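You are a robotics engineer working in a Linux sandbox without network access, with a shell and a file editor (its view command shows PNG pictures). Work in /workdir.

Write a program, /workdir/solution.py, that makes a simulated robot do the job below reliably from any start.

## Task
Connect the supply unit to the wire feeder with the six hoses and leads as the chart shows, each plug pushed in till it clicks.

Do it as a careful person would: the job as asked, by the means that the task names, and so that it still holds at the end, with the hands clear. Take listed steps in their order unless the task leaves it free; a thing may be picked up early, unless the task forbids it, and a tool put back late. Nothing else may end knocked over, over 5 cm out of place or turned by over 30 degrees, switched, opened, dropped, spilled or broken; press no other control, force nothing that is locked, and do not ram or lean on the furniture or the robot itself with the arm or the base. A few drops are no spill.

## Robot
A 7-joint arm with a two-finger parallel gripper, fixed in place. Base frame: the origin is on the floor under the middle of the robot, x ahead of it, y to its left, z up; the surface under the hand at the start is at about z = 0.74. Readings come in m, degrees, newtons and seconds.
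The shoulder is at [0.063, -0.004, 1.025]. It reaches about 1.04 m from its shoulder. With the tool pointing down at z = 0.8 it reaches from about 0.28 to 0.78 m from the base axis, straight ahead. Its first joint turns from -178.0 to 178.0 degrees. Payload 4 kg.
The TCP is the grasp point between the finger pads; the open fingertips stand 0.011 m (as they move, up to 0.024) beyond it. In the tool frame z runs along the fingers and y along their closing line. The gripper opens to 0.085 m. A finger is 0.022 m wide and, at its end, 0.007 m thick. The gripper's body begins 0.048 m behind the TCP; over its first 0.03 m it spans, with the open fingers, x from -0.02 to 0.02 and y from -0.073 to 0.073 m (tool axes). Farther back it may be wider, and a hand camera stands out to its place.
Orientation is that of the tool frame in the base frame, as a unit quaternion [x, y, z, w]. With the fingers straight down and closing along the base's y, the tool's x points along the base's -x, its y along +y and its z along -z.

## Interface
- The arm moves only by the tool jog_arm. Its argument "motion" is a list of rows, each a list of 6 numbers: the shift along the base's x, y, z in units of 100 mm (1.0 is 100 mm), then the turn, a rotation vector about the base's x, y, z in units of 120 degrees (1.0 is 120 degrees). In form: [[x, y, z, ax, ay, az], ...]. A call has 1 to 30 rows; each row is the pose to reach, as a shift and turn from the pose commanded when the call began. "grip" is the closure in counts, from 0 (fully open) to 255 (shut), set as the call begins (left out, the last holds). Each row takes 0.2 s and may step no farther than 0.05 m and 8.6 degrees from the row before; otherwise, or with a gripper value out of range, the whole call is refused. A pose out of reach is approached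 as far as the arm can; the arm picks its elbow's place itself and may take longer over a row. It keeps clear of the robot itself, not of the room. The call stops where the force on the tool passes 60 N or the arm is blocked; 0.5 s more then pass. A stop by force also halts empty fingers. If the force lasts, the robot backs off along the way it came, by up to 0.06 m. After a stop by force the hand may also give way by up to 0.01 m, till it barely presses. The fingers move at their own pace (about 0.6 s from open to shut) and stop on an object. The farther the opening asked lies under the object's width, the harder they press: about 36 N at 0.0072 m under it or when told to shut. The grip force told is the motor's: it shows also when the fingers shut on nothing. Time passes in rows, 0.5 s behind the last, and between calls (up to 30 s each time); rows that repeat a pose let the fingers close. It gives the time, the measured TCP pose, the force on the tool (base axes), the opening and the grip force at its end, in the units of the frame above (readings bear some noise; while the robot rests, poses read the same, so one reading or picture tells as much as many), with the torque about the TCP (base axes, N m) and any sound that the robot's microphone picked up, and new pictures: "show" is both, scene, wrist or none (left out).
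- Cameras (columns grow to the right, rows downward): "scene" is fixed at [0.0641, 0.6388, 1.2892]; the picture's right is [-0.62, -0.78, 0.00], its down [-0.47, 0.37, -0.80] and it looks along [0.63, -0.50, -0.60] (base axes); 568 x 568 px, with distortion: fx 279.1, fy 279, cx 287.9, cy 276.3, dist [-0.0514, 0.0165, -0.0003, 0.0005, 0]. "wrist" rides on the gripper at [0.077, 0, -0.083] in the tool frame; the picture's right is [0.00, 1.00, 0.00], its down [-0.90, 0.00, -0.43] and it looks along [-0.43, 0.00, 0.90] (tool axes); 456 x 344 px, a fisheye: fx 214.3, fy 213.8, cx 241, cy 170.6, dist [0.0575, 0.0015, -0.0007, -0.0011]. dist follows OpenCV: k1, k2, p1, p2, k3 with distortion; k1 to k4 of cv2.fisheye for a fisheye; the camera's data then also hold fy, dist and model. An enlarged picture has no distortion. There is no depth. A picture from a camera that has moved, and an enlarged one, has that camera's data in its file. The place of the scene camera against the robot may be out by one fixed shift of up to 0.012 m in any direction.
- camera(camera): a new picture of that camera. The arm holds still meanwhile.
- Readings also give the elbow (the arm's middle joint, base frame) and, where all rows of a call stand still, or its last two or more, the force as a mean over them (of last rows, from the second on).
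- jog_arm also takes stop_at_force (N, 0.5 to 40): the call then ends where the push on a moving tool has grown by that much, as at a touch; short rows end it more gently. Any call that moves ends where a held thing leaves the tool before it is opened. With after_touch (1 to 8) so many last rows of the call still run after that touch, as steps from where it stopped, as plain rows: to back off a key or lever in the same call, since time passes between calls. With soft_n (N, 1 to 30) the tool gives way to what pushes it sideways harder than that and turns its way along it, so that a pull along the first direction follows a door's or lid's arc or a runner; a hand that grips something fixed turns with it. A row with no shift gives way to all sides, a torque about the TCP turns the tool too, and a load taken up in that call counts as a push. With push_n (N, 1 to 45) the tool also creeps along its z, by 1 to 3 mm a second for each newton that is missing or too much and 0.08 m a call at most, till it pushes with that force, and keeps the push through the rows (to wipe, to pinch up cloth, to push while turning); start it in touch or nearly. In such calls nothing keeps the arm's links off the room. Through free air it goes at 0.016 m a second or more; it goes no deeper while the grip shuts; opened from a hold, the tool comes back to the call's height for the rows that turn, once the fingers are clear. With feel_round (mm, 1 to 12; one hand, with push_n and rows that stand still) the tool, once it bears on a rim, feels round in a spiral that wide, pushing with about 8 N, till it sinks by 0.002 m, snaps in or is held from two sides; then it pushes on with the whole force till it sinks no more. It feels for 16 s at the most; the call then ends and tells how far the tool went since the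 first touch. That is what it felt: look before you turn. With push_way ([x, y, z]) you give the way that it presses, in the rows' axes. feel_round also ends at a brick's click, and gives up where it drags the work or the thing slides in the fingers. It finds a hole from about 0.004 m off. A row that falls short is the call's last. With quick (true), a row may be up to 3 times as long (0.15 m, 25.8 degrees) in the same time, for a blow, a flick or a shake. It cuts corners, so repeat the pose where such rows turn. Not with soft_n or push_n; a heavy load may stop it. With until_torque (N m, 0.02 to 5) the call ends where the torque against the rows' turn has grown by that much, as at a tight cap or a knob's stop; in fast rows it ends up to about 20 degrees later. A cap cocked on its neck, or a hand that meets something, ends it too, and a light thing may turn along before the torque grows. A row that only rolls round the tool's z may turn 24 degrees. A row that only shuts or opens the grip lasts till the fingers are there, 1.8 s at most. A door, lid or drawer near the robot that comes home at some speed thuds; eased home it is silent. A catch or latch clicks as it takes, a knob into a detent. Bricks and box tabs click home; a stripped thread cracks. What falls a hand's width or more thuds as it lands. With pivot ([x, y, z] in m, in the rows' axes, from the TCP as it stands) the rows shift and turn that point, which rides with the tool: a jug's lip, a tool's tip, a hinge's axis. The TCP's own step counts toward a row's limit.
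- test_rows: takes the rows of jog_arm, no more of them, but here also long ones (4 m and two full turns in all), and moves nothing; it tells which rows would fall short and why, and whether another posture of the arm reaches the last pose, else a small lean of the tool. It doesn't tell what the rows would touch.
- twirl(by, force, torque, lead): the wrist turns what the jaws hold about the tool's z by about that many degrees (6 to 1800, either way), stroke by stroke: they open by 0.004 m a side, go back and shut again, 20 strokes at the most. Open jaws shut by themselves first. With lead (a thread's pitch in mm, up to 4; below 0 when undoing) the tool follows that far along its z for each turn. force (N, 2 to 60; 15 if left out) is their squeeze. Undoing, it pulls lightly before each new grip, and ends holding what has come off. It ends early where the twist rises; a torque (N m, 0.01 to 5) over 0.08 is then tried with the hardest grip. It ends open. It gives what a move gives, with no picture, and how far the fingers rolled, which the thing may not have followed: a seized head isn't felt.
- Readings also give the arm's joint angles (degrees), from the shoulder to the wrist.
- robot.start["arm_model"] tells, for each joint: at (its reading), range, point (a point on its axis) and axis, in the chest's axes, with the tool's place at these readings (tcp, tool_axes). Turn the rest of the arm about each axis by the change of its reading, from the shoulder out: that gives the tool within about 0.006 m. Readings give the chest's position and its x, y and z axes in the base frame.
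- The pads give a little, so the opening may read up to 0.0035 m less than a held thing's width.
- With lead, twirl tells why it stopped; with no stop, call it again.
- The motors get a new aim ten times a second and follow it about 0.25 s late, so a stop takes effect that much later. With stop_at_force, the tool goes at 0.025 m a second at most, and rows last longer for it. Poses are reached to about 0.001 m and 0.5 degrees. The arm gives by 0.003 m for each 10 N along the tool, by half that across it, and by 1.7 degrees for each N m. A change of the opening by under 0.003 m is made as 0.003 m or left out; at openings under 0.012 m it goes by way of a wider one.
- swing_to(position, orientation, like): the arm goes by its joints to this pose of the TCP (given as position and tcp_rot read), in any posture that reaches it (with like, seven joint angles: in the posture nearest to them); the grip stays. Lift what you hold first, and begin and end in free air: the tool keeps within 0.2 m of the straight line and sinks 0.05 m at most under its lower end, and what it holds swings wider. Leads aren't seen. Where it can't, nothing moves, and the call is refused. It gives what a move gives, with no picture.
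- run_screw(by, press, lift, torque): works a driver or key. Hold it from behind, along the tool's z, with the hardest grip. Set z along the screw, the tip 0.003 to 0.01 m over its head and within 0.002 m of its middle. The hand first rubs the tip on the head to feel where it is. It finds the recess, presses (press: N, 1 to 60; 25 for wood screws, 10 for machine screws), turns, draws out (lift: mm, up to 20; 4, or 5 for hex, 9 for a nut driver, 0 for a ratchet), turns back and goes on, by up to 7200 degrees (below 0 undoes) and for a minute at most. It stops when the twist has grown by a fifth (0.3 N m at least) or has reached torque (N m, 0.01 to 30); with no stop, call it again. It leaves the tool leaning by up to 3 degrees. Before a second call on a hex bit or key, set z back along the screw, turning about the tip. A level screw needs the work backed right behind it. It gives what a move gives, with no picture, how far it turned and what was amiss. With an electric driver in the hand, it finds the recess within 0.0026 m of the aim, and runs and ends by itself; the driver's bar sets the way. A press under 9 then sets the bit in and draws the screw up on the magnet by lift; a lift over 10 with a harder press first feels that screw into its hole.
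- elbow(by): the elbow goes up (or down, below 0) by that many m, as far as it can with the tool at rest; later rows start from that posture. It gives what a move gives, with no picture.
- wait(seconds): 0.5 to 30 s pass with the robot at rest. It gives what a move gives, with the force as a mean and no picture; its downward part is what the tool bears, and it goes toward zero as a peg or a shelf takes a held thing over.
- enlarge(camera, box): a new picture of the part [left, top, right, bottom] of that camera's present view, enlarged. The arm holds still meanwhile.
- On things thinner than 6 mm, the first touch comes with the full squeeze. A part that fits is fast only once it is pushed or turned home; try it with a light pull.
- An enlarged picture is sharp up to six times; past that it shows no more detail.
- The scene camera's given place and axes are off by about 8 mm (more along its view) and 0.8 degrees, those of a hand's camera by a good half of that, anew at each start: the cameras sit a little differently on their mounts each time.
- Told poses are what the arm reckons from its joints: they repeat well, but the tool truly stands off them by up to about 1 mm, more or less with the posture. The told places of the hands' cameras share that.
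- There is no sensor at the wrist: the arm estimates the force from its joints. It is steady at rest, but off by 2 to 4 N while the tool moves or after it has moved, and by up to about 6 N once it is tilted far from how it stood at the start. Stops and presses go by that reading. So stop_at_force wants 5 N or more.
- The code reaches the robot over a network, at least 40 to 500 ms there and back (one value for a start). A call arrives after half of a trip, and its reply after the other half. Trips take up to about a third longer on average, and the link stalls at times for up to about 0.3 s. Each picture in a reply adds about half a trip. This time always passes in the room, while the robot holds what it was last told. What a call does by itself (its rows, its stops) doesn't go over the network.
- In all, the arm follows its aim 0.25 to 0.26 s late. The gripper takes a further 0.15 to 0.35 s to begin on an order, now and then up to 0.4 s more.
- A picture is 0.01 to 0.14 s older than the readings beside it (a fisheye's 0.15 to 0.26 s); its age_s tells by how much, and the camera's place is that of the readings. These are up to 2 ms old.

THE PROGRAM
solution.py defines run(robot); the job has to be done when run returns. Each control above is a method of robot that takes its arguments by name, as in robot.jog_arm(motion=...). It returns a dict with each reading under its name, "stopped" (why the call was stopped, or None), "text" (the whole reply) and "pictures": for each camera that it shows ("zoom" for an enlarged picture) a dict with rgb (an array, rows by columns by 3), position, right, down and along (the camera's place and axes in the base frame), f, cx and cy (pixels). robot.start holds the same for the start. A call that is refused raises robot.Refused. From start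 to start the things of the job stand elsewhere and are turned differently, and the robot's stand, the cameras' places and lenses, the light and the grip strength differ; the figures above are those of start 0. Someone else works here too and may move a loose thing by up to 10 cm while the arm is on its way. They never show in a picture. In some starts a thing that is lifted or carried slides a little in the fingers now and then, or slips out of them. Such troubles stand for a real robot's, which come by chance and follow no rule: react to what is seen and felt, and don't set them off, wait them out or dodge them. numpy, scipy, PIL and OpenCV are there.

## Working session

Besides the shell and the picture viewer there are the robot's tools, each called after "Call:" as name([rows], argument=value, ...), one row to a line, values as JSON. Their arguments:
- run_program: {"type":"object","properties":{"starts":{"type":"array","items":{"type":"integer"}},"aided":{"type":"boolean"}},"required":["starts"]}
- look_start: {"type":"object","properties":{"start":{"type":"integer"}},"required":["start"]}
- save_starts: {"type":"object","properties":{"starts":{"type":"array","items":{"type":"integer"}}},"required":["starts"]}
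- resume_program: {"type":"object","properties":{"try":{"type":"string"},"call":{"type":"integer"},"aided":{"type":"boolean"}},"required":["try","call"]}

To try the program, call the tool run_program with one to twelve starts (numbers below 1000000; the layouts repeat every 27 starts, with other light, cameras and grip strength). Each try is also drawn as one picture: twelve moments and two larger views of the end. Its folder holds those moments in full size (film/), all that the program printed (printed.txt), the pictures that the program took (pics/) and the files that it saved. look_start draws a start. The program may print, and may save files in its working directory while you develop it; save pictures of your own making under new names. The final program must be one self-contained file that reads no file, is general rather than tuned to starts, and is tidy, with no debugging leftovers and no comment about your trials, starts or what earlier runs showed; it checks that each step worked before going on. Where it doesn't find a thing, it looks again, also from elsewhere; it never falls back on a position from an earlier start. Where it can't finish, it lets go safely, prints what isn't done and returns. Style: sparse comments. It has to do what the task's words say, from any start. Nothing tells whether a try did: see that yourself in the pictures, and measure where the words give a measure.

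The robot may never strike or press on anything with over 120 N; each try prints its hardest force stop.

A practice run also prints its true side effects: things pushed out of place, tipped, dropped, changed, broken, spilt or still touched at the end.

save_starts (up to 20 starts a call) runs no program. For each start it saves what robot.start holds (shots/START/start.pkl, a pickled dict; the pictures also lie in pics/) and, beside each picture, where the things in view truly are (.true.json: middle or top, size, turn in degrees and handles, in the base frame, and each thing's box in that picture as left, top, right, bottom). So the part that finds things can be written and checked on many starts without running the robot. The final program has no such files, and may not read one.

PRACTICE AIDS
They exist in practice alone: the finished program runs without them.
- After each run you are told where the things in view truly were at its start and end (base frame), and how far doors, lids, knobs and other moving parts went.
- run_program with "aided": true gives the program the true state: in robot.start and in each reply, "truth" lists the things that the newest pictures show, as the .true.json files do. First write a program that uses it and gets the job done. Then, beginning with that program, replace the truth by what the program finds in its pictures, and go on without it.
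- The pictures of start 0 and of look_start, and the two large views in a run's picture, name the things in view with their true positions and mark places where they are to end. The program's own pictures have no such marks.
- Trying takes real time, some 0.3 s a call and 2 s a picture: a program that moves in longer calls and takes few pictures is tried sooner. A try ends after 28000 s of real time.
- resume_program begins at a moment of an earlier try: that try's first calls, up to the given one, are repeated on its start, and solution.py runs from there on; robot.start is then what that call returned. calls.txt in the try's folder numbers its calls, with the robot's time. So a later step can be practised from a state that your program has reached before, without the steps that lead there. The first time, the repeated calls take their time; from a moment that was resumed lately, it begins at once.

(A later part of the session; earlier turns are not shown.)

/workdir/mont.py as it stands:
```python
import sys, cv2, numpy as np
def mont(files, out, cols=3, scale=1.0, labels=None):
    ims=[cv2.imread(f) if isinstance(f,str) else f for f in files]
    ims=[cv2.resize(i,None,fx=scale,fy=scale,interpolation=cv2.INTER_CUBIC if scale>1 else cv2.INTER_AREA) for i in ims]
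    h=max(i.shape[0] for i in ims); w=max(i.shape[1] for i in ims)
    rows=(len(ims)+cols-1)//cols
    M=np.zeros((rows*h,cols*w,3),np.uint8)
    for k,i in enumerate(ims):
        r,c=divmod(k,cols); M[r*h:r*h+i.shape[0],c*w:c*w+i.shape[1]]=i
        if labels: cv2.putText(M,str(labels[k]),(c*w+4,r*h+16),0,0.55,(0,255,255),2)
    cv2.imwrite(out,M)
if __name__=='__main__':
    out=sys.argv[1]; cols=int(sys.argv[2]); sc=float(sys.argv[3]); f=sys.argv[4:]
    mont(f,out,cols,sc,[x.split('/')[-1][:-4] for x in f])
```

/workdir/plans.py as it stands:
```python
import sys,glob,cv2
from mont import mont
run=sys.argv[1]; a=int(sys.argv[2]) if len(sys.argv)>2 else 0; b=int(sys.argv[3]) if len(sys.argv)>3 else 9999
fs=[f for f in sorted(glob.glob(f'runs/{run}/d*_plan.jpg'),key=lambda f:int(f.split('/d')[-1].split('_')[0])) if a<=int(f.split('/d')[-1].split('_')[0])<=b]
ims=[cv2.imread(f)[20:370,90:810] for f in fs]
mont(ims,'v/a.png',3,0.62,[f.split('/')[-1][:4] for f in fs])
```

```bash
cd /workdir; grep -E "===|---|TROUBLE|ways|free place|grasp|shut|FLIP|pop|thud" runs/019_start43/log.txt | cut -c1-200 | head -90; python3 plans.py 019_start43 0 330
```

```text
29 --- free the blue plug in socket 3 of the wire feeder [-0.128 0.394 0.009]
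29 ways [(3.9, 'blue', 1, 'cable')]
32 grasp [48 -0 6] 1.408 False width 0.01 0.003911 [-0.0864 0.36 0.0256]
35 shut 0.0051 [1.5 -0.9 -1]
35 free place [-0.152 0.3 0.009] 14.32 0.7305 tail 0.05335
44 === connect the yellow plug in socket 6 of the supply unit
48 grasp [85 5.4 0] 0.04022 True width 0.018 0.0055 [0.204 0.235 0.0262]
51 shut 0.0175 [2.2 -0.9 -1.2]
73 === connect the grey plug in socket 5 of the supply unit
77 grasp [84 6.5 0] 0.1469 True width 0.018 0.0055 [0.209 0.1 0.0261]
80 shut 0.0175 [2.1 -0.1 -0.9]
100 === connect the red plug in socket 1 of the wire feeder
104 grasp [-91.5 0.508 17] 2.336 True width 0.018 0.002328 [-0.283 0.0567 0.0285]
107 shut 0.0175 [0.8 -0.2 0.3]
129 --- free the green plug in socket 5 of the wire feeder [-0.223 0.0201 0.009]
129 ways [(4.6, 'green', 1, 'body'), (6.0, 'green', 1, 'cable'), (7.5, 'green', 0, 'body'), (11.0, 'green', 0, 'cable')]
131 TROUBLE there is no room for the fingers beside the green plug
136 --- free the green plug in socket 5 of the wire feeder [-0.223 0.0201 0.009]
136 ways [(6.9, 'green', 1, 'cable'), (7.6, 'green', 0, 'body'), (11.0, 'green', 0, 'cable')]
139 grasp [-41 -0 6] 3.37 False width 0.01 0.001895 [-0.112 0.0595 0.0256]
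142 shut 0 [1.2 0.1 6]
142 TROUBLE the green lead was missed
150 --- free the green plug in socket 5 of the wire feeder [-0.222 0.0146 0.009]
150 ways [(8.1, 'green', 1, 'cable'), (7.5, 'green', 0, 'body'), (10.8, 'green', 0, 'cable')]
154 grasp [77.1 0.538 0] 1.382 False width 0.018 0.003759 [0.337 0.184 0.028]
157 shut 0.0181 [1.2 0 1.6]
157 free place [0.292 0.3 0.0087] 18.69 0.6407 tail 0.004022
166 --- free the green plug in socket 5 of the wire feeder [-0.22 0.0131 0.009]
166 ways [(7.0, 'green', 0, 'body'), (9.9, 'green', 0, 'cable')]
170 grasp [120.7 0.623 0] 0.02123 False width 0.018 0.0055 [0.296 0.302 0.0263]
173 shut 0.0175 [1.5 0 -0.1]
173 free place [0.34 0.3 0.0087] -3.209 0.4285 tail 0.004005
182 === connect the black plug in socket 2 of the wire feeder
186 grasp [-92.7 5.5 0] 0.002521 True width 0.022 0.0055 [-0.268 0.147 0.0279]
189 shut 0.0216 [0.6 1.1 -0.9]
211 === connect the green plug in socket 4 of the supply unit
215 grasp [118.7 5.4 0] 0.03074 True width 0.018 0.0055 [0.336 0.298 0.0262]
218 shut 0.0175 [1.1 0 -0.4]
241 === connect the blue plug in socket 3 of the wire feeder
245 grasp [-112.8 0.602 0] 1.878 True width 0.018 0.00369 [-0.153 0.278 0.028]
248 shut 0.0175 [1.3 0.8 -0.3]
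271 === connect the yellow plug in socket 4 of the wire feeder
275 grasp [-90.6 5.4 0] 0.01309 True width 0.018 0.0055 [-0.365 0.283 0.0262]
278 shut 0.0175 [0.7 0.3 0.6]
300 === connect the red plug in socket 3 of the supply unit
304 grasp [92.4 5.1 -17] 5.123 False width 0.018 0.001542 [0.411 0.0187 0.0293]
307 shut 0.0175 [1.8 -0.4 0.8]
307 free place [0.376 0.264 0.0086] 21.91 1.647 tail 0.004005
316 === connect the red plug in socket 3 of the supply unit
320 grasp [120.9 0.444 0] 0.02869 True width 0.018 0.0055 [0.375 0.269 0.0271]
323 shut 0.0175 [1.2 0.3 0.4]
346 === connect the blue plug in socket 2 of the supply unit
350 grasp [82.3 5.4 0] 0.04825 True width 0.018 0.0055 [0.329 0.201 0.0262]
353 shut 0.0181 [1.4 0.6 0.8]
354 TROUBLE the blue lead slipped out of the fingers
363 === connect the blue plug in socket 2 of the supply unit
367 grasp [87.6 5.6 0] 1.02 True width 0.018 0.0055 [0.326 0.206 0.0262]
370 shut 0.0181 [2 0.6 0.3]
392 === connect the black plug in socket 1 of the supply unit
396 grasp [74 6 -0] 0.002061 True width 0.022 0.0055 [0.378 0.129 0.0279]
399 shut 0.0216 [2 -0.2 -0.5]
422 --- free the green plug in socket 5 of the wire feeder [-0.281 0.013 0.009]
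422 ways []
422 TROUBLE the green lead can't be reached
427 --- free the green plug in socket 5 of the wire feeder [-0.281 0.013 0.009]
427 ways [(7.8, 'green', 1, 'cable')]
429 TROUBLE there is no room for the fingers beside the green lead
434 --- free the green plug in socket 5 of the wire feeder [-0.281 0.0123 0.009]
434 ways []
434 TROUBLE the green lead can't be reached
439 === connect the grey plug in socket 6 of the wire feeder
443 grasp [-99 6.1 0] 0.1109 True width 0.018 0.0055 [-0.369 0.182 0.0261]
446 shut 0.0181 [0.7 0.4 0.7]
480 --- free the green plug in socket 5 of the wire feeder False
480 ways []
480 TROUBLE the green lead can't be reached
491 --- free the green plug in socket 5 of the wire feeder [-0.283 0.015 0.009]
491 ways []
491 TROUBLE the green lead can't be reached
510 --- free the green plug in socket 5 of the wire feeder False
510 ways []
510 TROUBLE the green lead can't be reached
521 --- free the green plug in socket 5 of the wire feeder False
521 ways [(13.1, 'green', 1, 'cable')]
523 TROUBLE there is no room for the fingers beside the green lead
534 --- free the green plug in socket 5 of the wire feeder False
534 ways []
534 TROUBLE the green lead can't be reached
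```

View /workdir/v/a.png

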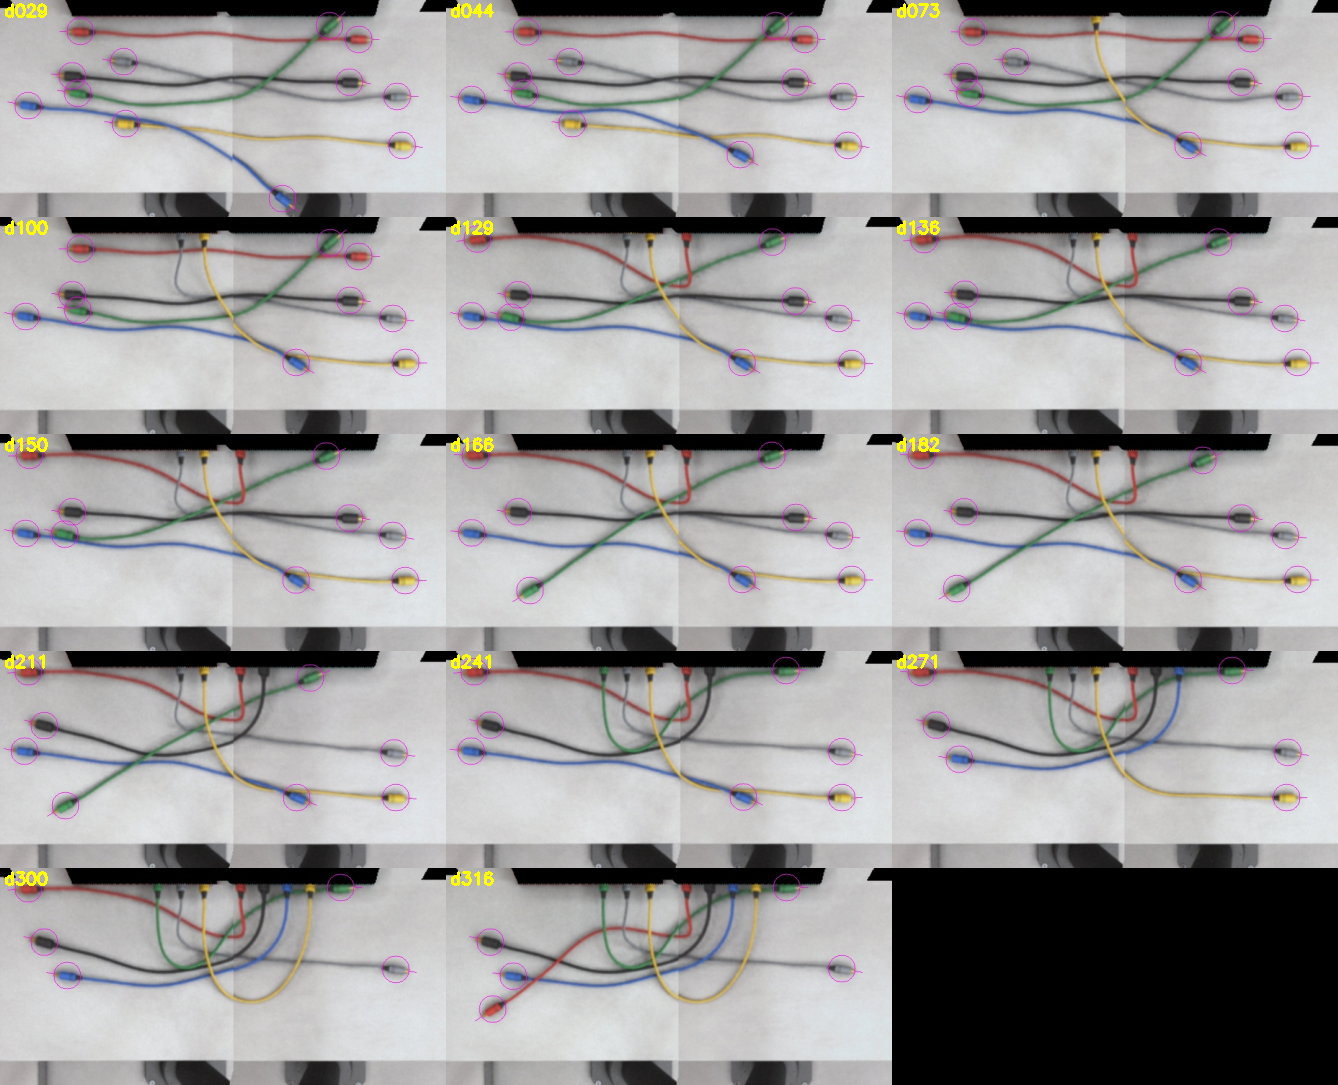

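```bash
cd /workdir && ls && wc -l src/*.py && cat build.sh
```

```text
_mod.py
ba0.py
bend.py
build.sh
cam.py
dev.py
dry.py
evalplan.py
joints.py
jstat.py
lib0.py
mkresume.py
mont.py
pics
plans.py
runs
shots
solution.py
src
src_013
src_014
start0
v
x0.npy
  306 src/a_base.py
  170 src/b_units.py
   74 src/c_chart.py
  192 src/d_plugs.py
   65 src/dev_rec.py
   92 src/e_fit.py
  143 src/f_grasp.py
  567 src/g_job.py
   70 src/s_survey.py
   26 src/t_collect.py
   22 src/t_resume.py
 1727 total
#!/bin/bash
# build.sh [clean] [extra part]
cd /workdir/src
P="a_base.py b_units.py c_chart.py d_plugs.py e_fit.py f_grasp.py s_survey.py g_job.py"
if [ "$1" = clean ]; then cat $P | grep -v '#dev$' > ../solution.py; else cat $P $1 dev_rec.py > ../solution.py; fi
cd .. && python3 -c "import solution"
```

```bash
cd /workdir && cat src/g_job.py
```

```text
# ---------------------------------------------------------------- the job

SIDES = ("supply unit", "wire feeder")
LONGEST_SPAN = 0.47  # from the bend in front of a seated plug to the lead's other plug
SURE_SCORE = 0.45
MOST_TRIES = 12


@dataclass(eq=False)
class Socket:
    side: int
    index: int
    colour: str
    panel: Unit
    filled: bool = False
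    cramped: bool = False  # a close look showed no room for the fingers at its plug
    tries: int = 0
    misses: int = 0
    moves: int = 0

    point = property(lambda self: self.panel.socket(self.index))
    outward = property(lambda self: 1 - 2 * self.side)
    home = property(lambda self: Plug(self.colour, self.point - BODY_LENGTH / 2 * self.panel.ahead, self.panel.ahead))

    def __str__(self):
        return f"the {self.colour} plug in socket {self.index + 1} of the {SIDES[self.side]}"


class Job:
    """Sockets are filled from the middle outward, so that no lead has to be wound round another."""

    def __init__(self, arm, bench, wiring):
        self.arm, self.bench = arm, bench
        self.sockets = [Socket(side, indices[side], colour, bench.units[side])
                        for colour, indices in wiring.items() for side in (0, 1)]
        self.sockets.sort(key=self.offset)
        self.plan = self.edge = self.taken = None
        self.plugs, self.tried, self.mirages = {}, [], []

    scene = property(lambda self: Scene(self.bench, [s.point for s in self.sockets if s.filled], self.tried))

    def offset(self, socket):
        return abs(self.bench.place(socket.point)[0])

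    def partner(self, socket):
        return next(s for s in self.sockets if s.colour == socket.colour and s is not socket)

    def open_sockets(self):
        return [s for s in self.sockets if not s.filled and s.tries < MOST_TRIES]

    def plugs_but(self, socket):
        return [plug for other, plug in self.plugs.items() if other is not socket]

    def on_bench(self, socket):
        return socket in self.plugs and self.bench.place(self.plugs[socket].middle)[1] < self.edge - 0.012

    # looking

    def go(self, position, rot):
        """Takes the empty hand to a pose by way of free air."""
        arm, safe = self.arm, self.bench.table + 0.18
        stops = [(np.r_[arm.aim[:2], safe], arm.aim_rot)] if arm.aim[2] < safe - 0.02 else []
        if position[2] < safe - 0.02:
            stops.append((np.r_[position[:2], safe], rot))
        arm.visit(*stops, (position, rot))

    def open_wide(self):
        if self.arm.opening < 0.08:
            self.arm.grip(FULL_OPENING)

    def look_over(self, left, out, distance):
        arm, bench = self.arm, self.bench
        self.go(*viewpoint(bench.point(left, out), distance, bench.heading, -6, 6))
        self.open_wide()
        return arm.close_up([bench.point(left + a * distance, out + b * distance)
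                             for a in (-0.59, 0.59) for b in (-0.5, 0.5)])

    def overview(self):
        """Finds the loose plugs, and looks closer on a side where one is missing or unclear."""
        here = self.bench.place(self.arm.position)[0]
        pictures = [self.look_over(left, 0.23, 0.46) for left in sorted((0.26, -0.26), key=lambda u: abs(u - here))]
        spare = self.sort_out(pictures)
        unclear = {s.outward for s in self.sockets
                   if not s.filled and (s not in self.plugs or self.plugs[s].score < SURE_SCORE)}
        if unclear:
            pictures += [self.look_over(way * left, out, 0.31)
                         for way in unclear for left, out in ((0.13, 0.13), (0.37, 0.13), (0.24, 0.33))]
            spare = self.sort_out(pictures)
        suspects = [s for s in self.sockets if s.filled and s.colour in spare]
        if suspects:
            self.inspect(suspects)
            self.sort_out(pictures)
        DEV.plan(self)  #dev

    def sort_out(self, pictures):
        """Gives each empty socket its plug; returns the colours of which more plugs lie loose than should."""
        bench = self.bench
        self.plan = Plan(bench, pictures, (-0.6, 0.6), (-0.06, 0.48))
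        self.edge = self.edge or self.plan.front_edge(bench)
        self.plugs, spare = {}, []
        for colour in COLOURS:
            sockets = sorted((s for s in self.sockets if s.colour == colour), key=lambda s: s.side)
            empty = [s for s in sockets if not s.filled]
            seated = [p.position + (s.home.middle - p.position) * (p.position[2] - bench.table - 0.009)
                      / (p.position[2] - s.point[2]) for s in sockets if s.filled for p in pictures]
            plugs = [plug for plug in self.plan.plugs(colour, 0.3)
                     if all(np.linalg.norm(plug.middle - point) > 0.025
                            for point in seated + (self.mirages if plug.score < SURE_SCORE else []))
                     and (plug.score > SURE_SCORE or bench.place(plug.middle)[1] < self.edge)]
            if any(plug.score > SURE_SCORE + 0.1 for plug in plugs[len(empty):]):
                spare.append(colour)
            plugs = sorted(plugs[:len(empty)], key=lambda plug: -bench.place(plug.middle)[0])
            if len(plugs) < len(empty) and plugs and bench.place(plugs[0].middle)[0] < 0:
                empty.reverse()
            self.plugs.update(zip(empty, map(self.resting, plugs)))
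        return spare

    def resting(self, plug):
        plug.middle[2] = max(plug.middle[2], self.bench.table + plug.radius - 0.0003)
        return plug

    def look_down(self, point, heading):
        bench = self.bench
        heading = bench.heading + np.clip(wrap(heading - bench.heading), -120, 120)
        distance = 0.21 if bench.place(point)[1] > 0.13 else 0.25
        self.go(*viewpoint(point, distance, heading, 0, 6))
        picture = self.arm.close_up(ring_round(point, 0.06))
        u, v, _ = bench.place(point)
        return picture, Plan(bench, [picture], (u - 0.07, u + 0.07), (v - 0.07, v + 0.07), 0.001)

    def look_in_hand(self, held, doubt, also=()):
        arm = self.arm
        plug = held.in_room(arm.position, arm.rot)
        picture = arm.close_up([plug.along(-0.045), plug.along(0.045), *also])
        side = arm.rot.apply([0, 1, 0])
        frame = np.array([plug.axis, side, np.cross(plug.axis, side)])
        found = measure(plug, [picture], doubt, frame)
        if found.score < 0.75:
            wider = measure(plug, [picture], [0.01, 0.0007, 0.005, 0.02, 0.25], frame)
            found = wider if wider.score > found.score + 0.03 else found
        DEV.fit("hand", found, picture, self)  #dev
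        found = found.in_tool(arm.position, arm.rot)
        DEV.say("  in hand", found.middle, found.axis, "tip moved", (found.tip - held.tip) * 1000)  #dev
        return found, picture

    # taking hold and letting go

    def hover(self, grasp):
        if not self.arm.travel([(grasp.position - back * grasp.down, grasp.rot) for back in (0.1, 0.038)],
                               grip=grip_counts(grasp.opening), settle=2):
            self.tried.append(grasp)
            raise Trouble("the hand did not get over the place to grasp")
        DEV.say("hover", (self.arm.position - self.arm.aim) * 1000)  #dev
        self.arm.resync()

    def close_on(self, grasp, what):
        """Lowers and shuts the fingers, higher up where they catch another cable too; returns the grasp as made."""
        arm, widest = self.arm, grasp.width + 0.00055
        DEV.say("grasp", angles_of(grasp.rot), grasp.cost, grasp.firm, "width", grasp.width, grasp.depth, self.bench.place(grasp.position))  #dev
        arm.move(grasp.position - 0.03 * grasp.down, grasp.rot, settle=0)
        if not arm.move(grasp.position, step=0.004, stop_at_force=10):
            grasp = grasp.raised((grasp.position - arm.position) @ grasp.down + 0.0005)
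            if grasp.depth < -0.002:
                raise Trouble(f"the fingers met something beside the {what}")
            arm.move(grasp.position)
        DEV.say("down", arm.rot.inv().apply(arm.position - grasp.position), arm.force)  #dev
        arm.grip(0)
        DEV.say("shut", arm.opening, arm.force)  #dev
        while arm.opening > widest and grasp.depth > 0.0005:
            grasp = grasp.raised(min(0.0018, grasp.depth))
            arm.grip(grasp.opening)
            arm.move(grasp.position)
            arm.grip(0)
            DEV.say("shut again", arm.opening, grasp.depth)  #dev
        if arm.opening > widest:
            raise Trouble(f"the fingers caught more than the {what}")
        self.taken = grasp
        return grasp

    def take_plug(self, socket, to_seat):
        """Grasps the plug for a socket; returns it in the tool frame, and the grasp."""
        arm, plug, others = self.arm, self.plugs[socket], self.plugs_but(socket)
        gone = Trouble(f"the {plug.colour} plug is not where it was seen")
        self.mirages.append(plug.middle)
        top, plan = self.look_down(plug.middle, plug.heading)
        plug = plan.plug_near(plug, 0.025, 0.2)
        if plug is None:
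            raise gone
        plug = self.resting(measure(self.resting(plug), [top], [0.003, 0.002, 0.005, 0.08, 0.1]))
        DEV.fit("top", plug, top, self)  #dev
        others = [plan.plug_near(other, 0.006, 0.4) or other for other in others if other.distance(plug.middle) < 0.07]
        grasp = self.scene.plug_grasp(plug, plan, others, socket if to_seat else None)
        if grasp is None:
            socket.cramped = True
            raise Trouble(f"there is no room for the fingers beside the {plug.colour} plug")
        self.hover(grasp)
        close = arm.close_up(ring_round(plug.middle, 0.035))
        plug = measure(plug, [top, close], [0.0015, 0.0015, 0.004, 0.04, 0.1])
        DEV.fit("near", plug, close, self)  #dev
        if measure(plug, [close], [0.0005, 0.0005, 0.0005, 0.01, 0.01]).score < 0.35:
            raise gone
        self.mirages.pop()
        grasp = self.scene.plug_grasp(self.resting(plug), plan, others, socket if to_seat else None, grasp) or grasp
        self.tried.append(grasp)
        grasp = self.close_on(grasp, f"{plug.colour} plug")
        if not self.holds(grasp.width):
            raise Trouble(f"the {plug.colour} plug was missed")
        held = plug.in_tool(arm.position, arm.rot)
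        held.middle[1], held.axis = 0.0, unit(held.axis * [1, 0, 1])
        return held, grasp

    def take_cable(self, colour, planned, end):
        plugs = list(self.plugs.values())
        _, plan = self.look_down(planned.point, angles_of(planned.rot)[0])
        stretches = [s for s in plan.stretches(colour, plugs) if np.linalg.norm(s[0] - planned.point) < 0.04]
        grasp = self.scene.cable_grasp(stretches, end, plan, plugs, colour)
        DEV.cable(plan, stretches, grasp)  #dev
        self.tried.append(grasp or planned)
        if grasp is None:
            raise Trouble(f"there is no room for the fingers beside the {colour} lead")
        self.hover(grasp)
        grasp = self.close_on(grasp, f"{colour} lead")
        if self.arm.opening < 0.002:
            raise Trouble(f"the {colour} lead was missed")
        return grasp

    def holds(self, width):
        return abs(self.arm.opening - width) < 0.003

    def carry(self, stops, colour, force):
        arrived = self.arm.travel(stops, step=0.02, stop_at_force=force)
        if self.arm.opening < 0.0015:
            raise Trouble(f"the {colour} lead slipped out of the fingers")
        if not arrived:
            raise Trouble(f"the {colour} lead could not be carried all the way")

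    def let_go(self):
        arm = self.arm
        if np.linalg.norm(arm.position - arm.aim) > 0.0015:
            arm.move(arm.position, settle=0)
        if arm.reply["grip_force"] > 5:
            arm.grip(arm.opening + 0.009)
        self.taken = None
        arm.shift(-0.06 * arm.rot.apply(UP), step=0.02, settle=0)

    def put_back(self):
        """Lays what the fingers still hold where it was taken from, and lets go."""
        arm, grasp = self.arm, self.taken
        if grasp and arm.opening > 0.0015:
            above = np.r_[grasp.position[:2] - 0.02 * grasp.down[:2], max(arm.aim[2], grasp.position[2] + 0.02)]
            arm.move(above, grasp.rot, step=0.02, stop_at_force=15)
            arm.move(grasp.position - 0.002 * grasp.down, step=0.004, stop_at_force=8)
        self.let_go()

    # moving a plug to a free place

    def free_place(self, socket, grasp, plug, least_out):
        """A pose of the hand that leaves the plug easy to take. The stiff lead is swung, not pushed."""
        bench, plan, partner = self.bench, self.plan, self.partner(socket)
        anchor = partner.point - 0.1 * partner.panel.ahead
        if not partner.filled:
            anchor = self.plugs[partner].middle if partner in self.plugs else bench.point(-0.2 * socket.outward, 0.3)
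        spots = grid(bench.point(0, 0), bench.left, -bench.ahead,
                     np.arange(-0.5, 0.5, 0.012), np.arange(0.06, self.edge - 0.04, 0.012)).reshape(-1, 3)
        extra = np.repeat([0, -25, 25], len(spots))
        spots = np.tile(spots, (3, 1)) * [1, 1, 0] + plug.middle * UP
        swing = wrap(heading_of((spots - anchor).T) - heading_of(plug.middle - anchor))
        spins = Rotation.from_rotvec(np.outer(np.clip(1.5 * swing, -50, 50) + extra, UP), degrees=True)
        axes, points = spins.apply(unit(plug.axis * [1, 1, 0])), spots + spins.apply(grasp.point - plug.middle)

        clutter = cv2.GaussianBlur(plan.clutter(socket.colour), (0, 0), 0.008 / plan.cell)
        cost = 12 * plan.at(clutter, spots[:, None] + np.c_[[-0.02, 0, 0.015]] * axes[:, None]).max(1)
        cost += 4 * plan.at(clutter, points[:, None])[:, 0] + 0.015 * abs(extra)
        for other in self.plugs_but(socket):
            cost += 3 * ramp(other.distance(spots), 0.055, 0.025)
            cost += 1.5 * ramp(other.distance(spots - np.c_[[0.05, 0.08, 0.11]][:, None] * axes).min(0), 0.03, 0.015)
        u, v, _ = bench.place(spots).T
        cost += 80 * np.maximum(least_out - v, 0) + 80 * np.maximum(v - self.edge + 0.07, 0)
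        inside = self.offset(socket) - socket.outward * u
        cost += 3 * ramp(inside, -0.025, 0.025) * ramp(v, 0.24, 0.19) + 2 * np.maximum(inside, 0)
        way = np.linalg.norm(spots - plug.middle, axis=1)
        cost += 5 * way + 4 * ramp(way, 0.04, 0.015) + 60 * np.maximum(0.03 - reach_margin(spots, DOWN), 0)
        span, before = (np.linalg.norm((x - anchor)[..., :2], axis=-1) for x in (spots, plug.middle))
        cost += 25 * np.maximum(before - 0.02 - span, 0)
        cost += 200 * np.maximum(span - max(before, LONGEST_SPAN), 0) if partner.filled else 6 * abs(span - before)

        upright = replace(grasp, rot=attitude(*angles_of(grasp.rot)[:2]))
        positions, rots = points + spins.apply(upright.position - upright.point), spins * upright.rot
        cost += 2 * flip_risk(positions, rots) + 100 * (reach_margin(positions, rots) < 0.01)
        scene = self.scene
        for k in np.argsort(cost)[:1500]:
            position, rot = positions[k], rots[k]
            if (reach_margin(position, rot) > 0.01 and abs(wrap(angles_of(rot)[0] - bench.heading)) < 150
                    and scene.room(position, rot, grasp.opening) > 0.008):
                DEV.say("free place", bench.place(spots[k]), np.degrees(spins[k].as_rotvec()[2]), cost[k], "tail", np.linalg.norm(grasp.point - plug.middle))  #dev
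                return position, rot
        raise Trouble(f"there is no free place for the {socket.colour} plug")

    def lay_down(self, socket, grasp, plug, least_out=0.1):
        arm = self.arm
        position, rot = self.free_place(socket, grasp, plug, least_out)
        position[2] -= max(grasp.point[2] - self.bench.table - 0.011, 0)
        clear = arm.aim - 0.015 * grasp.down
        height = grasp.position[2] + 0.035
        self.carry([(clear, arm.aim_rot), (np.r_[clear[:2], height], arm.aim_rot), (np.r_[position[:2], height], rot)],
                   socket.colour, 10)
        arm.move(position + 0.002 * UP, step=0.004, stop_at_force=8)
        self.let_go()

    def hidden_end(self, socket, stretches):
        """A guess at a plug that is out of sight, from where its cable is last seen."""
        partner = self.partner(socket)
        start = self.plugs[partner].middle if partner in self.plugs else partner.point
        point, axis = max(stretches, key=lambda s: np.linalg.norm(s[0] - start)
                          + (self.bench.place(s[0])[1] > self.edge - 0.025))
        axis = axis if axis @ (point - start) > 0 else -axis
        return Plug(socket.colour, point + 0.08 * axis, axis)

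    def holds_for(self, socket):
        """The grasps by which a socket's plug could be moved, each as (cost, socket, plug, cable grasp or None)."""
        bench, partner = self.bench, self.partner(socket)
        plugs, ways = list(self.plugs.values()), []
        stretches = [s for s in self.plan.stretches(socket.colour, plugs) if bench.place(s[0])[1] < self.edge - 0.005
                     and not (partner.filled and np.linalg.norm(s[0] - partner.point) < 0.17)]
        plug = self.plugs.get(socket) or (stretches and self.hidden_end(socket, stretches))
        if not plug:
            return []
        by_body = self.grasp_for(socket, to_seat=False)
        if by_body:
            ways.append((by_body.cost, socket, plug, None))
        stretches = [s for s in stretches
                     if bench.place(s[0])[1] < self.edge - 0.02 and np.linalg.norm(s[0] - plug.middle) < 0.3]
        by_cable = self.scene.cable_grasp(stretches, plug.middle, self.plan, plugs, socket.colour)
        if by_cable:
            ways.append((by_cable.cost + 2.5, socket, plug, by_cable))
        return ways

    def free(self, socket):
        """Moves a socket's plug to a free place, or else the plug next to it, or the other end of its lead."""
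        DEV.say("--- free", socket, socket in self.plugs and self.bench.place(self.plugs[socket].middle))  #dev
        socket.moves += 1
        ways = [(way[0] + socket.misses, *way[1:], 0.1) for way in self.holds_for(socket)]
        if socket in self.plugs:
            plug, partner = self.plugs[socket], self.partner(socket)
            for other, beside in self.plugs.items():
                if other is not socket and min(plug.distance(beside.along(s)) for s in (-0.07, -0.035, 0.01)) < 0.035:
                    ways += [(way[0] + 4 + other.moves, *way[1:], 0.1) for way in self.holds_for(other)]
            if partner in self.plugs and self.bench.place(plug.middle)[1] < 0.05:
                out = min(self.bench.place(self.plugs[partner].middle)[1] + 0.17, 0.3)
                ways += [(way[0] + 6 + partner.moves, *way[1:], out) for way in self.holds_for(partner)]
        DEV.say("ways", [(round(float(w[0]), 1), w[1].colour, w[1].side, "cable" if w[3] else "body") for w in ways])  #dev
        if not ways:
            socket.tries += 3
            raise Trouble(f"the {socket.colour} lead can't be reached")
        _, chosen, plug, by_cable, least_out = min(ways, key=lambda way: way[0])
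        chosen.moves += chosen is not socket
        if by_cable:
            grasp = self.take_cable(chosen.colour, by_cable, plug.middle)
        else:
            held, grasp = self.take_plug(chosen, to_seat=False)
            plug = held.in_room(self.arm.position, self.arm.rot)
        self.lay_down(chosen, grasp, plug, least_out)

    # seating a plug

    def before(self, held, socket, hole, gap):
        """The pose that has the pin this far in front of the hole."""
        rot = self.scene.seating(held, socket, room=-0.001)
        if rot is None:
            raise Trouble(f"the {held.colour} plug sits badly in the fingers")
        return hole - gap * socket.panel.ahead - rot.apply(held.tip), rot

    def push(self, held, socket, hole):
        """Pushes in small steps; tells whether the plug clicked."""
        arm, ahead = self.arm, socket.panel.ahead
        clicks, rest = arm.clicks, arm.force
        for step in [0.004, 0.004] + [0.0025] * 13:
            arm.shift(step * ahead, step=0.0015, settle=0)
            depth = (held.in_room(arm.position, arm.rot).tip - hole) @ ahead
            force = (rest - arm.force) @ ahead
            DEV.say("  push", force, (self.bench.place(held.in_room(arm.position, arm.rot).tip) - self.bench.place(hole)) * 1000)  #dev
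            if arm.clicks > clicks:
                return True
            if force > 32 or (force > 11 and depth < 0.003) or not self.holds(2 * held.radius):
                break
        return False

    def connect(self, socket):
        arm, ahead = self.arm, socket.panel.ahead
        DEV.say("=== connect", socket)  #dev
        held, grasp = self.take_plug(socket, to_seat=True)
        if not grasp.firm:
            return self.lay_down(socket, grasp, held.in_room(arm.position, arm.rot))
        lifted = arm.aim - 0.02 * grasp.down
        high = self.before(held, socket, socket.point + 0.03 * UP, 0.08)
        self.carry([(lifted, arm.aim_rot), (np.r_[lifted[:2], high[0][2]], arm.aim_rot), high,
                    self.before(held, socket, socket.point + 0.005 * UP, 0.065)], socket.colour, 14)
        if not arm.wrist_back:
            raise Trouble("the wrist has flipped over")
        try:
            held, _ = self.look_in_hand(held, [0.004, 0.0007, 0.003, 0.02, 0.1])
            for aside, up in ((0, -0.6), (0, -0.6), (0, -2), (0, 0.8), (1.4, -0.6), (-1.4, -0.6)):
                arrived = arm.move(*self.before(held, socket, socket.point, 0.02), step=0.02, settle=2)
                if not self.holds(grasp.width):
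                    raise Trouble(f"the {socket.colour} plug slipped out of the fingers")
                if not arrived:
                    raise Trouble(f"the {socket.colour} plug could not be brought to its socket")
                arm.resync()
                held, picture = self.look_in_hand(held, [0.0015, 0.0005, 0.001, 0.01, 0.04], [socket.point + 0.02 * UP])
                hole = find_hole(picture, socket.point, socket.panel, held.size[1] + 0.0006)
                DEV.say("hole", None if hole is None else (self.bench.place(hole) - self.bench.place(socket.point)) * 1000)  #dev
                hole = (socket.point if hole is None else hole) + (aside * socket.panel.left + up * UP) / 1000
                arm.move(*self.before(held, socket, hole, 0.004), step=0.005, settle=2)
                if self.push(held, socket, hole):
                    socket.filled, self.tried, self.mirages = True, [], []
                    return self.let_go()
                arm.move(*self.before(held, socket, hole, 0.012), step=0.005)
            raise Trouble(f"{socket} did not click")
        except Trouble:
            arm.shift(-0.05 * ahead + 0.025 * UP, step=0.02, stop_at_force=15)
            raise

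    def press_home(self, socket, plug):
        """Takes a plug that sits loose in its socket and pushes it in again."""
        DEV.say("=== press home", socket)  #dev
        arm, axis = self.arm, -level(0) * np.cos(0.1) + UP * np.sin(0.1)
        rot = self.scene.seating(Plug(plug.colour, 0.018 * UP + 0.004 * axis, axis), socket)
        if rot is None:
            raise Trouble(f"{socket} can't be reached")
        grasp = Grasp(plug.along(-0.004), rot, 2 * plug.radius, FULL_DEPTH, True, 0.0)
        self.hover(grasp)
        self.close_on(grasp, f"{plug.colour} plug")
        self.taken = None
        self.push(plug.in_tool(arm.position, arm.rot), socket, socket.point)
        self.let_go()

    def inspect(self, sockets):
        """Looks whether these plugs are still home. A loose one is pushed in, a missing one is to be done again."""
        waiting = sorted(sockets, key=lambda s: self.bench.place(s.point)[0])
        presses = dict.fromkeys(waiting, 0)
        while waiting:
            group = [s for s in waiting if np.linalg.norm(s.point - waiting[0].point) < 0.1]
            homes = [s.home for s in group]
            self.go(*viewpoint(np.mean([home.middle for home in homes], 0), 0.24, self.bench.heading, 8, 6))
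            self.open_wide()
            picture = self.arm.close_up([ring_round(home.along(-0.01), 0.04) for home in homes])
            for socket, home in zip(group, homes):
                plug = measure(home, [picture], [0.006, 0.001, 0.0015, 0.04, 0.07], seated=True)
                out = (home.middle - plug.middle) @ home.axis
                DEV.fit("seat", plug, picture, self, True)  #dev
                DEV.say("inspect", socket, "score", plug.score, "out", out * 1000)  #dev
                socket.filled = plug.score > 0.5 and out < 0.0015
                if socket.filled or plug.score <= 0.5 or presses[socket] == 2:
                    waiting.remove(socket)
                else:
                    presses[socket] += 1
                    self.attempt(self.press_home, socket, plug)

    # deciding what comes next

    def in_the_way(self, socket):
        """A socket whose loose plug would be hard to get once this socket is filled, or None."""
        partner = self.partner(socket)
        if not partner.filled and not self.on_bench(partner) and partner.moves < 4:
            return partner
        for other, plug in self.plugs.items():
            u, v, _ = self.bench.place(plug.middle)
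            beyond = socket.outward * u - self.offset(socket)
            if other is not socket and other.moves < 4 and socket.outward * u > -0.03 and (
                    (v < 0.16 and beyond < 0.045) or (v < 0.06 and beyond < 0.15 and not self.grasp_for(other, to_seat=True))):
                return other
        return None

    def grasp_for(self, socket, to_seat):
        if socket.cramped or not self.on_bench(socket):
            return None
        grasp = self.scene.plug_grasp(self.plugs[socket], self.plan, self.plugs_but(socket), socket if to_seat else None)
        return grasp if grasp and (grasp.firm or not to_seat) else None

    def hangs(self, socket):
        if socket in self.plugs:
            return not self.on_bench(socket)
        return any(0 < self.edge - self.bench.place(point)[1] < 0.025
                   for point, _ in self.plan.stretches(socket.colour, list(self.plugs.values())))

    def wedged(self, socket):
        if socket not in self.plugs:
            return False
        u, v, _ = self.bench.place(self.plugs[socket].middle)
        return v < 0.06 and abs(u) < 0.32 and not self.grasp_for(socket, to_seat=False)

    def next_step(self):
        """The socket to work for, what to do, and to which socket's plug.

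        First come plugs that hang over the edge or lie against a unit, then the innermost empty socket of either unit.
        """
        for urgent, socket in product((self.hangs, self.wedged), self.open_sockets()):
            if socket.moves < 4 and urgent(socket):
                return socket, self.free, socket
        choices = []
        for side in (0, 1):
            for socket in [s for s in self.open_sockets() if s.side == side][:1]:
                other, grasp = self.in_the_way(socket), self.grasp_for(socket, to_seat=True)
                cost = 25 * self.offset(socket) + 1.5 * socket.misses
                if other:
                    choices.append((cost + 2 + other.misses, socket, self.free, other))
                elif grasp and socket.misses % 3 < 2:
                    choices.append((cost + grasp.cost, socket, self.connect, socket))
                else:
                    choices.append((cost + 3, socket, self.free, socket))
        return min(choices, key=lambda choice: choice[0])[1:]

    def attempt(self, action, *arguments):
        try:
            action(*arguments)
            return True
        except (Trouble, self.arm.robot.Refused) as trouble:
            print(f"Trying again: {trouble}.")
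            DEV.say("TROUBLE", trouble)  #dev
            self.put_back()
            return False

    def step(self):
        socket, action, target = self.next_step()
        socket.tries += 1
        if self.attempt(action, target):
            target.misses = 0
            for other in self.sockets:
                other.cramped = False
        else:
            target.misses += 1
            if action == self.connect:
                self.inspect([target])

    def work(self):
        for _ in range(3):
            while self.open_sockets():
                self.overview()
                if self.open_sockets():
                    self.step()
            self.inspect([s for s in self.sockets if s.filled])
            if all(s.filled for s in self.sockets):
                break
            for socket in self.sockets:
                socket.tries, socket.moves, socket.cramped = MOST_TRIES // 2, 0, False
        self.go(*viewpoint(self.bench.point(0, 0.2), 0.4, self.bench.heading))


def run(robot):
    arm = Arm(robot)
    try:
        job = Job(arm, *survey(arm))
    except (Trouble, robot.Refused) as trouble:
        print(f"Not done: no lead is connected, because {trouble}.")
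        return
    try:
        job.work()
    except robot.Refused as refusal:
        print(f"Stopped: {refusal}.")
        job.put_back()
    for socket in job.sockets:
        if not socket.filled:
            print(f"Not done: {socket}.")
    if all(socket.filled for socket in job.sockets):
        print("All twelve plugs are home.")
```

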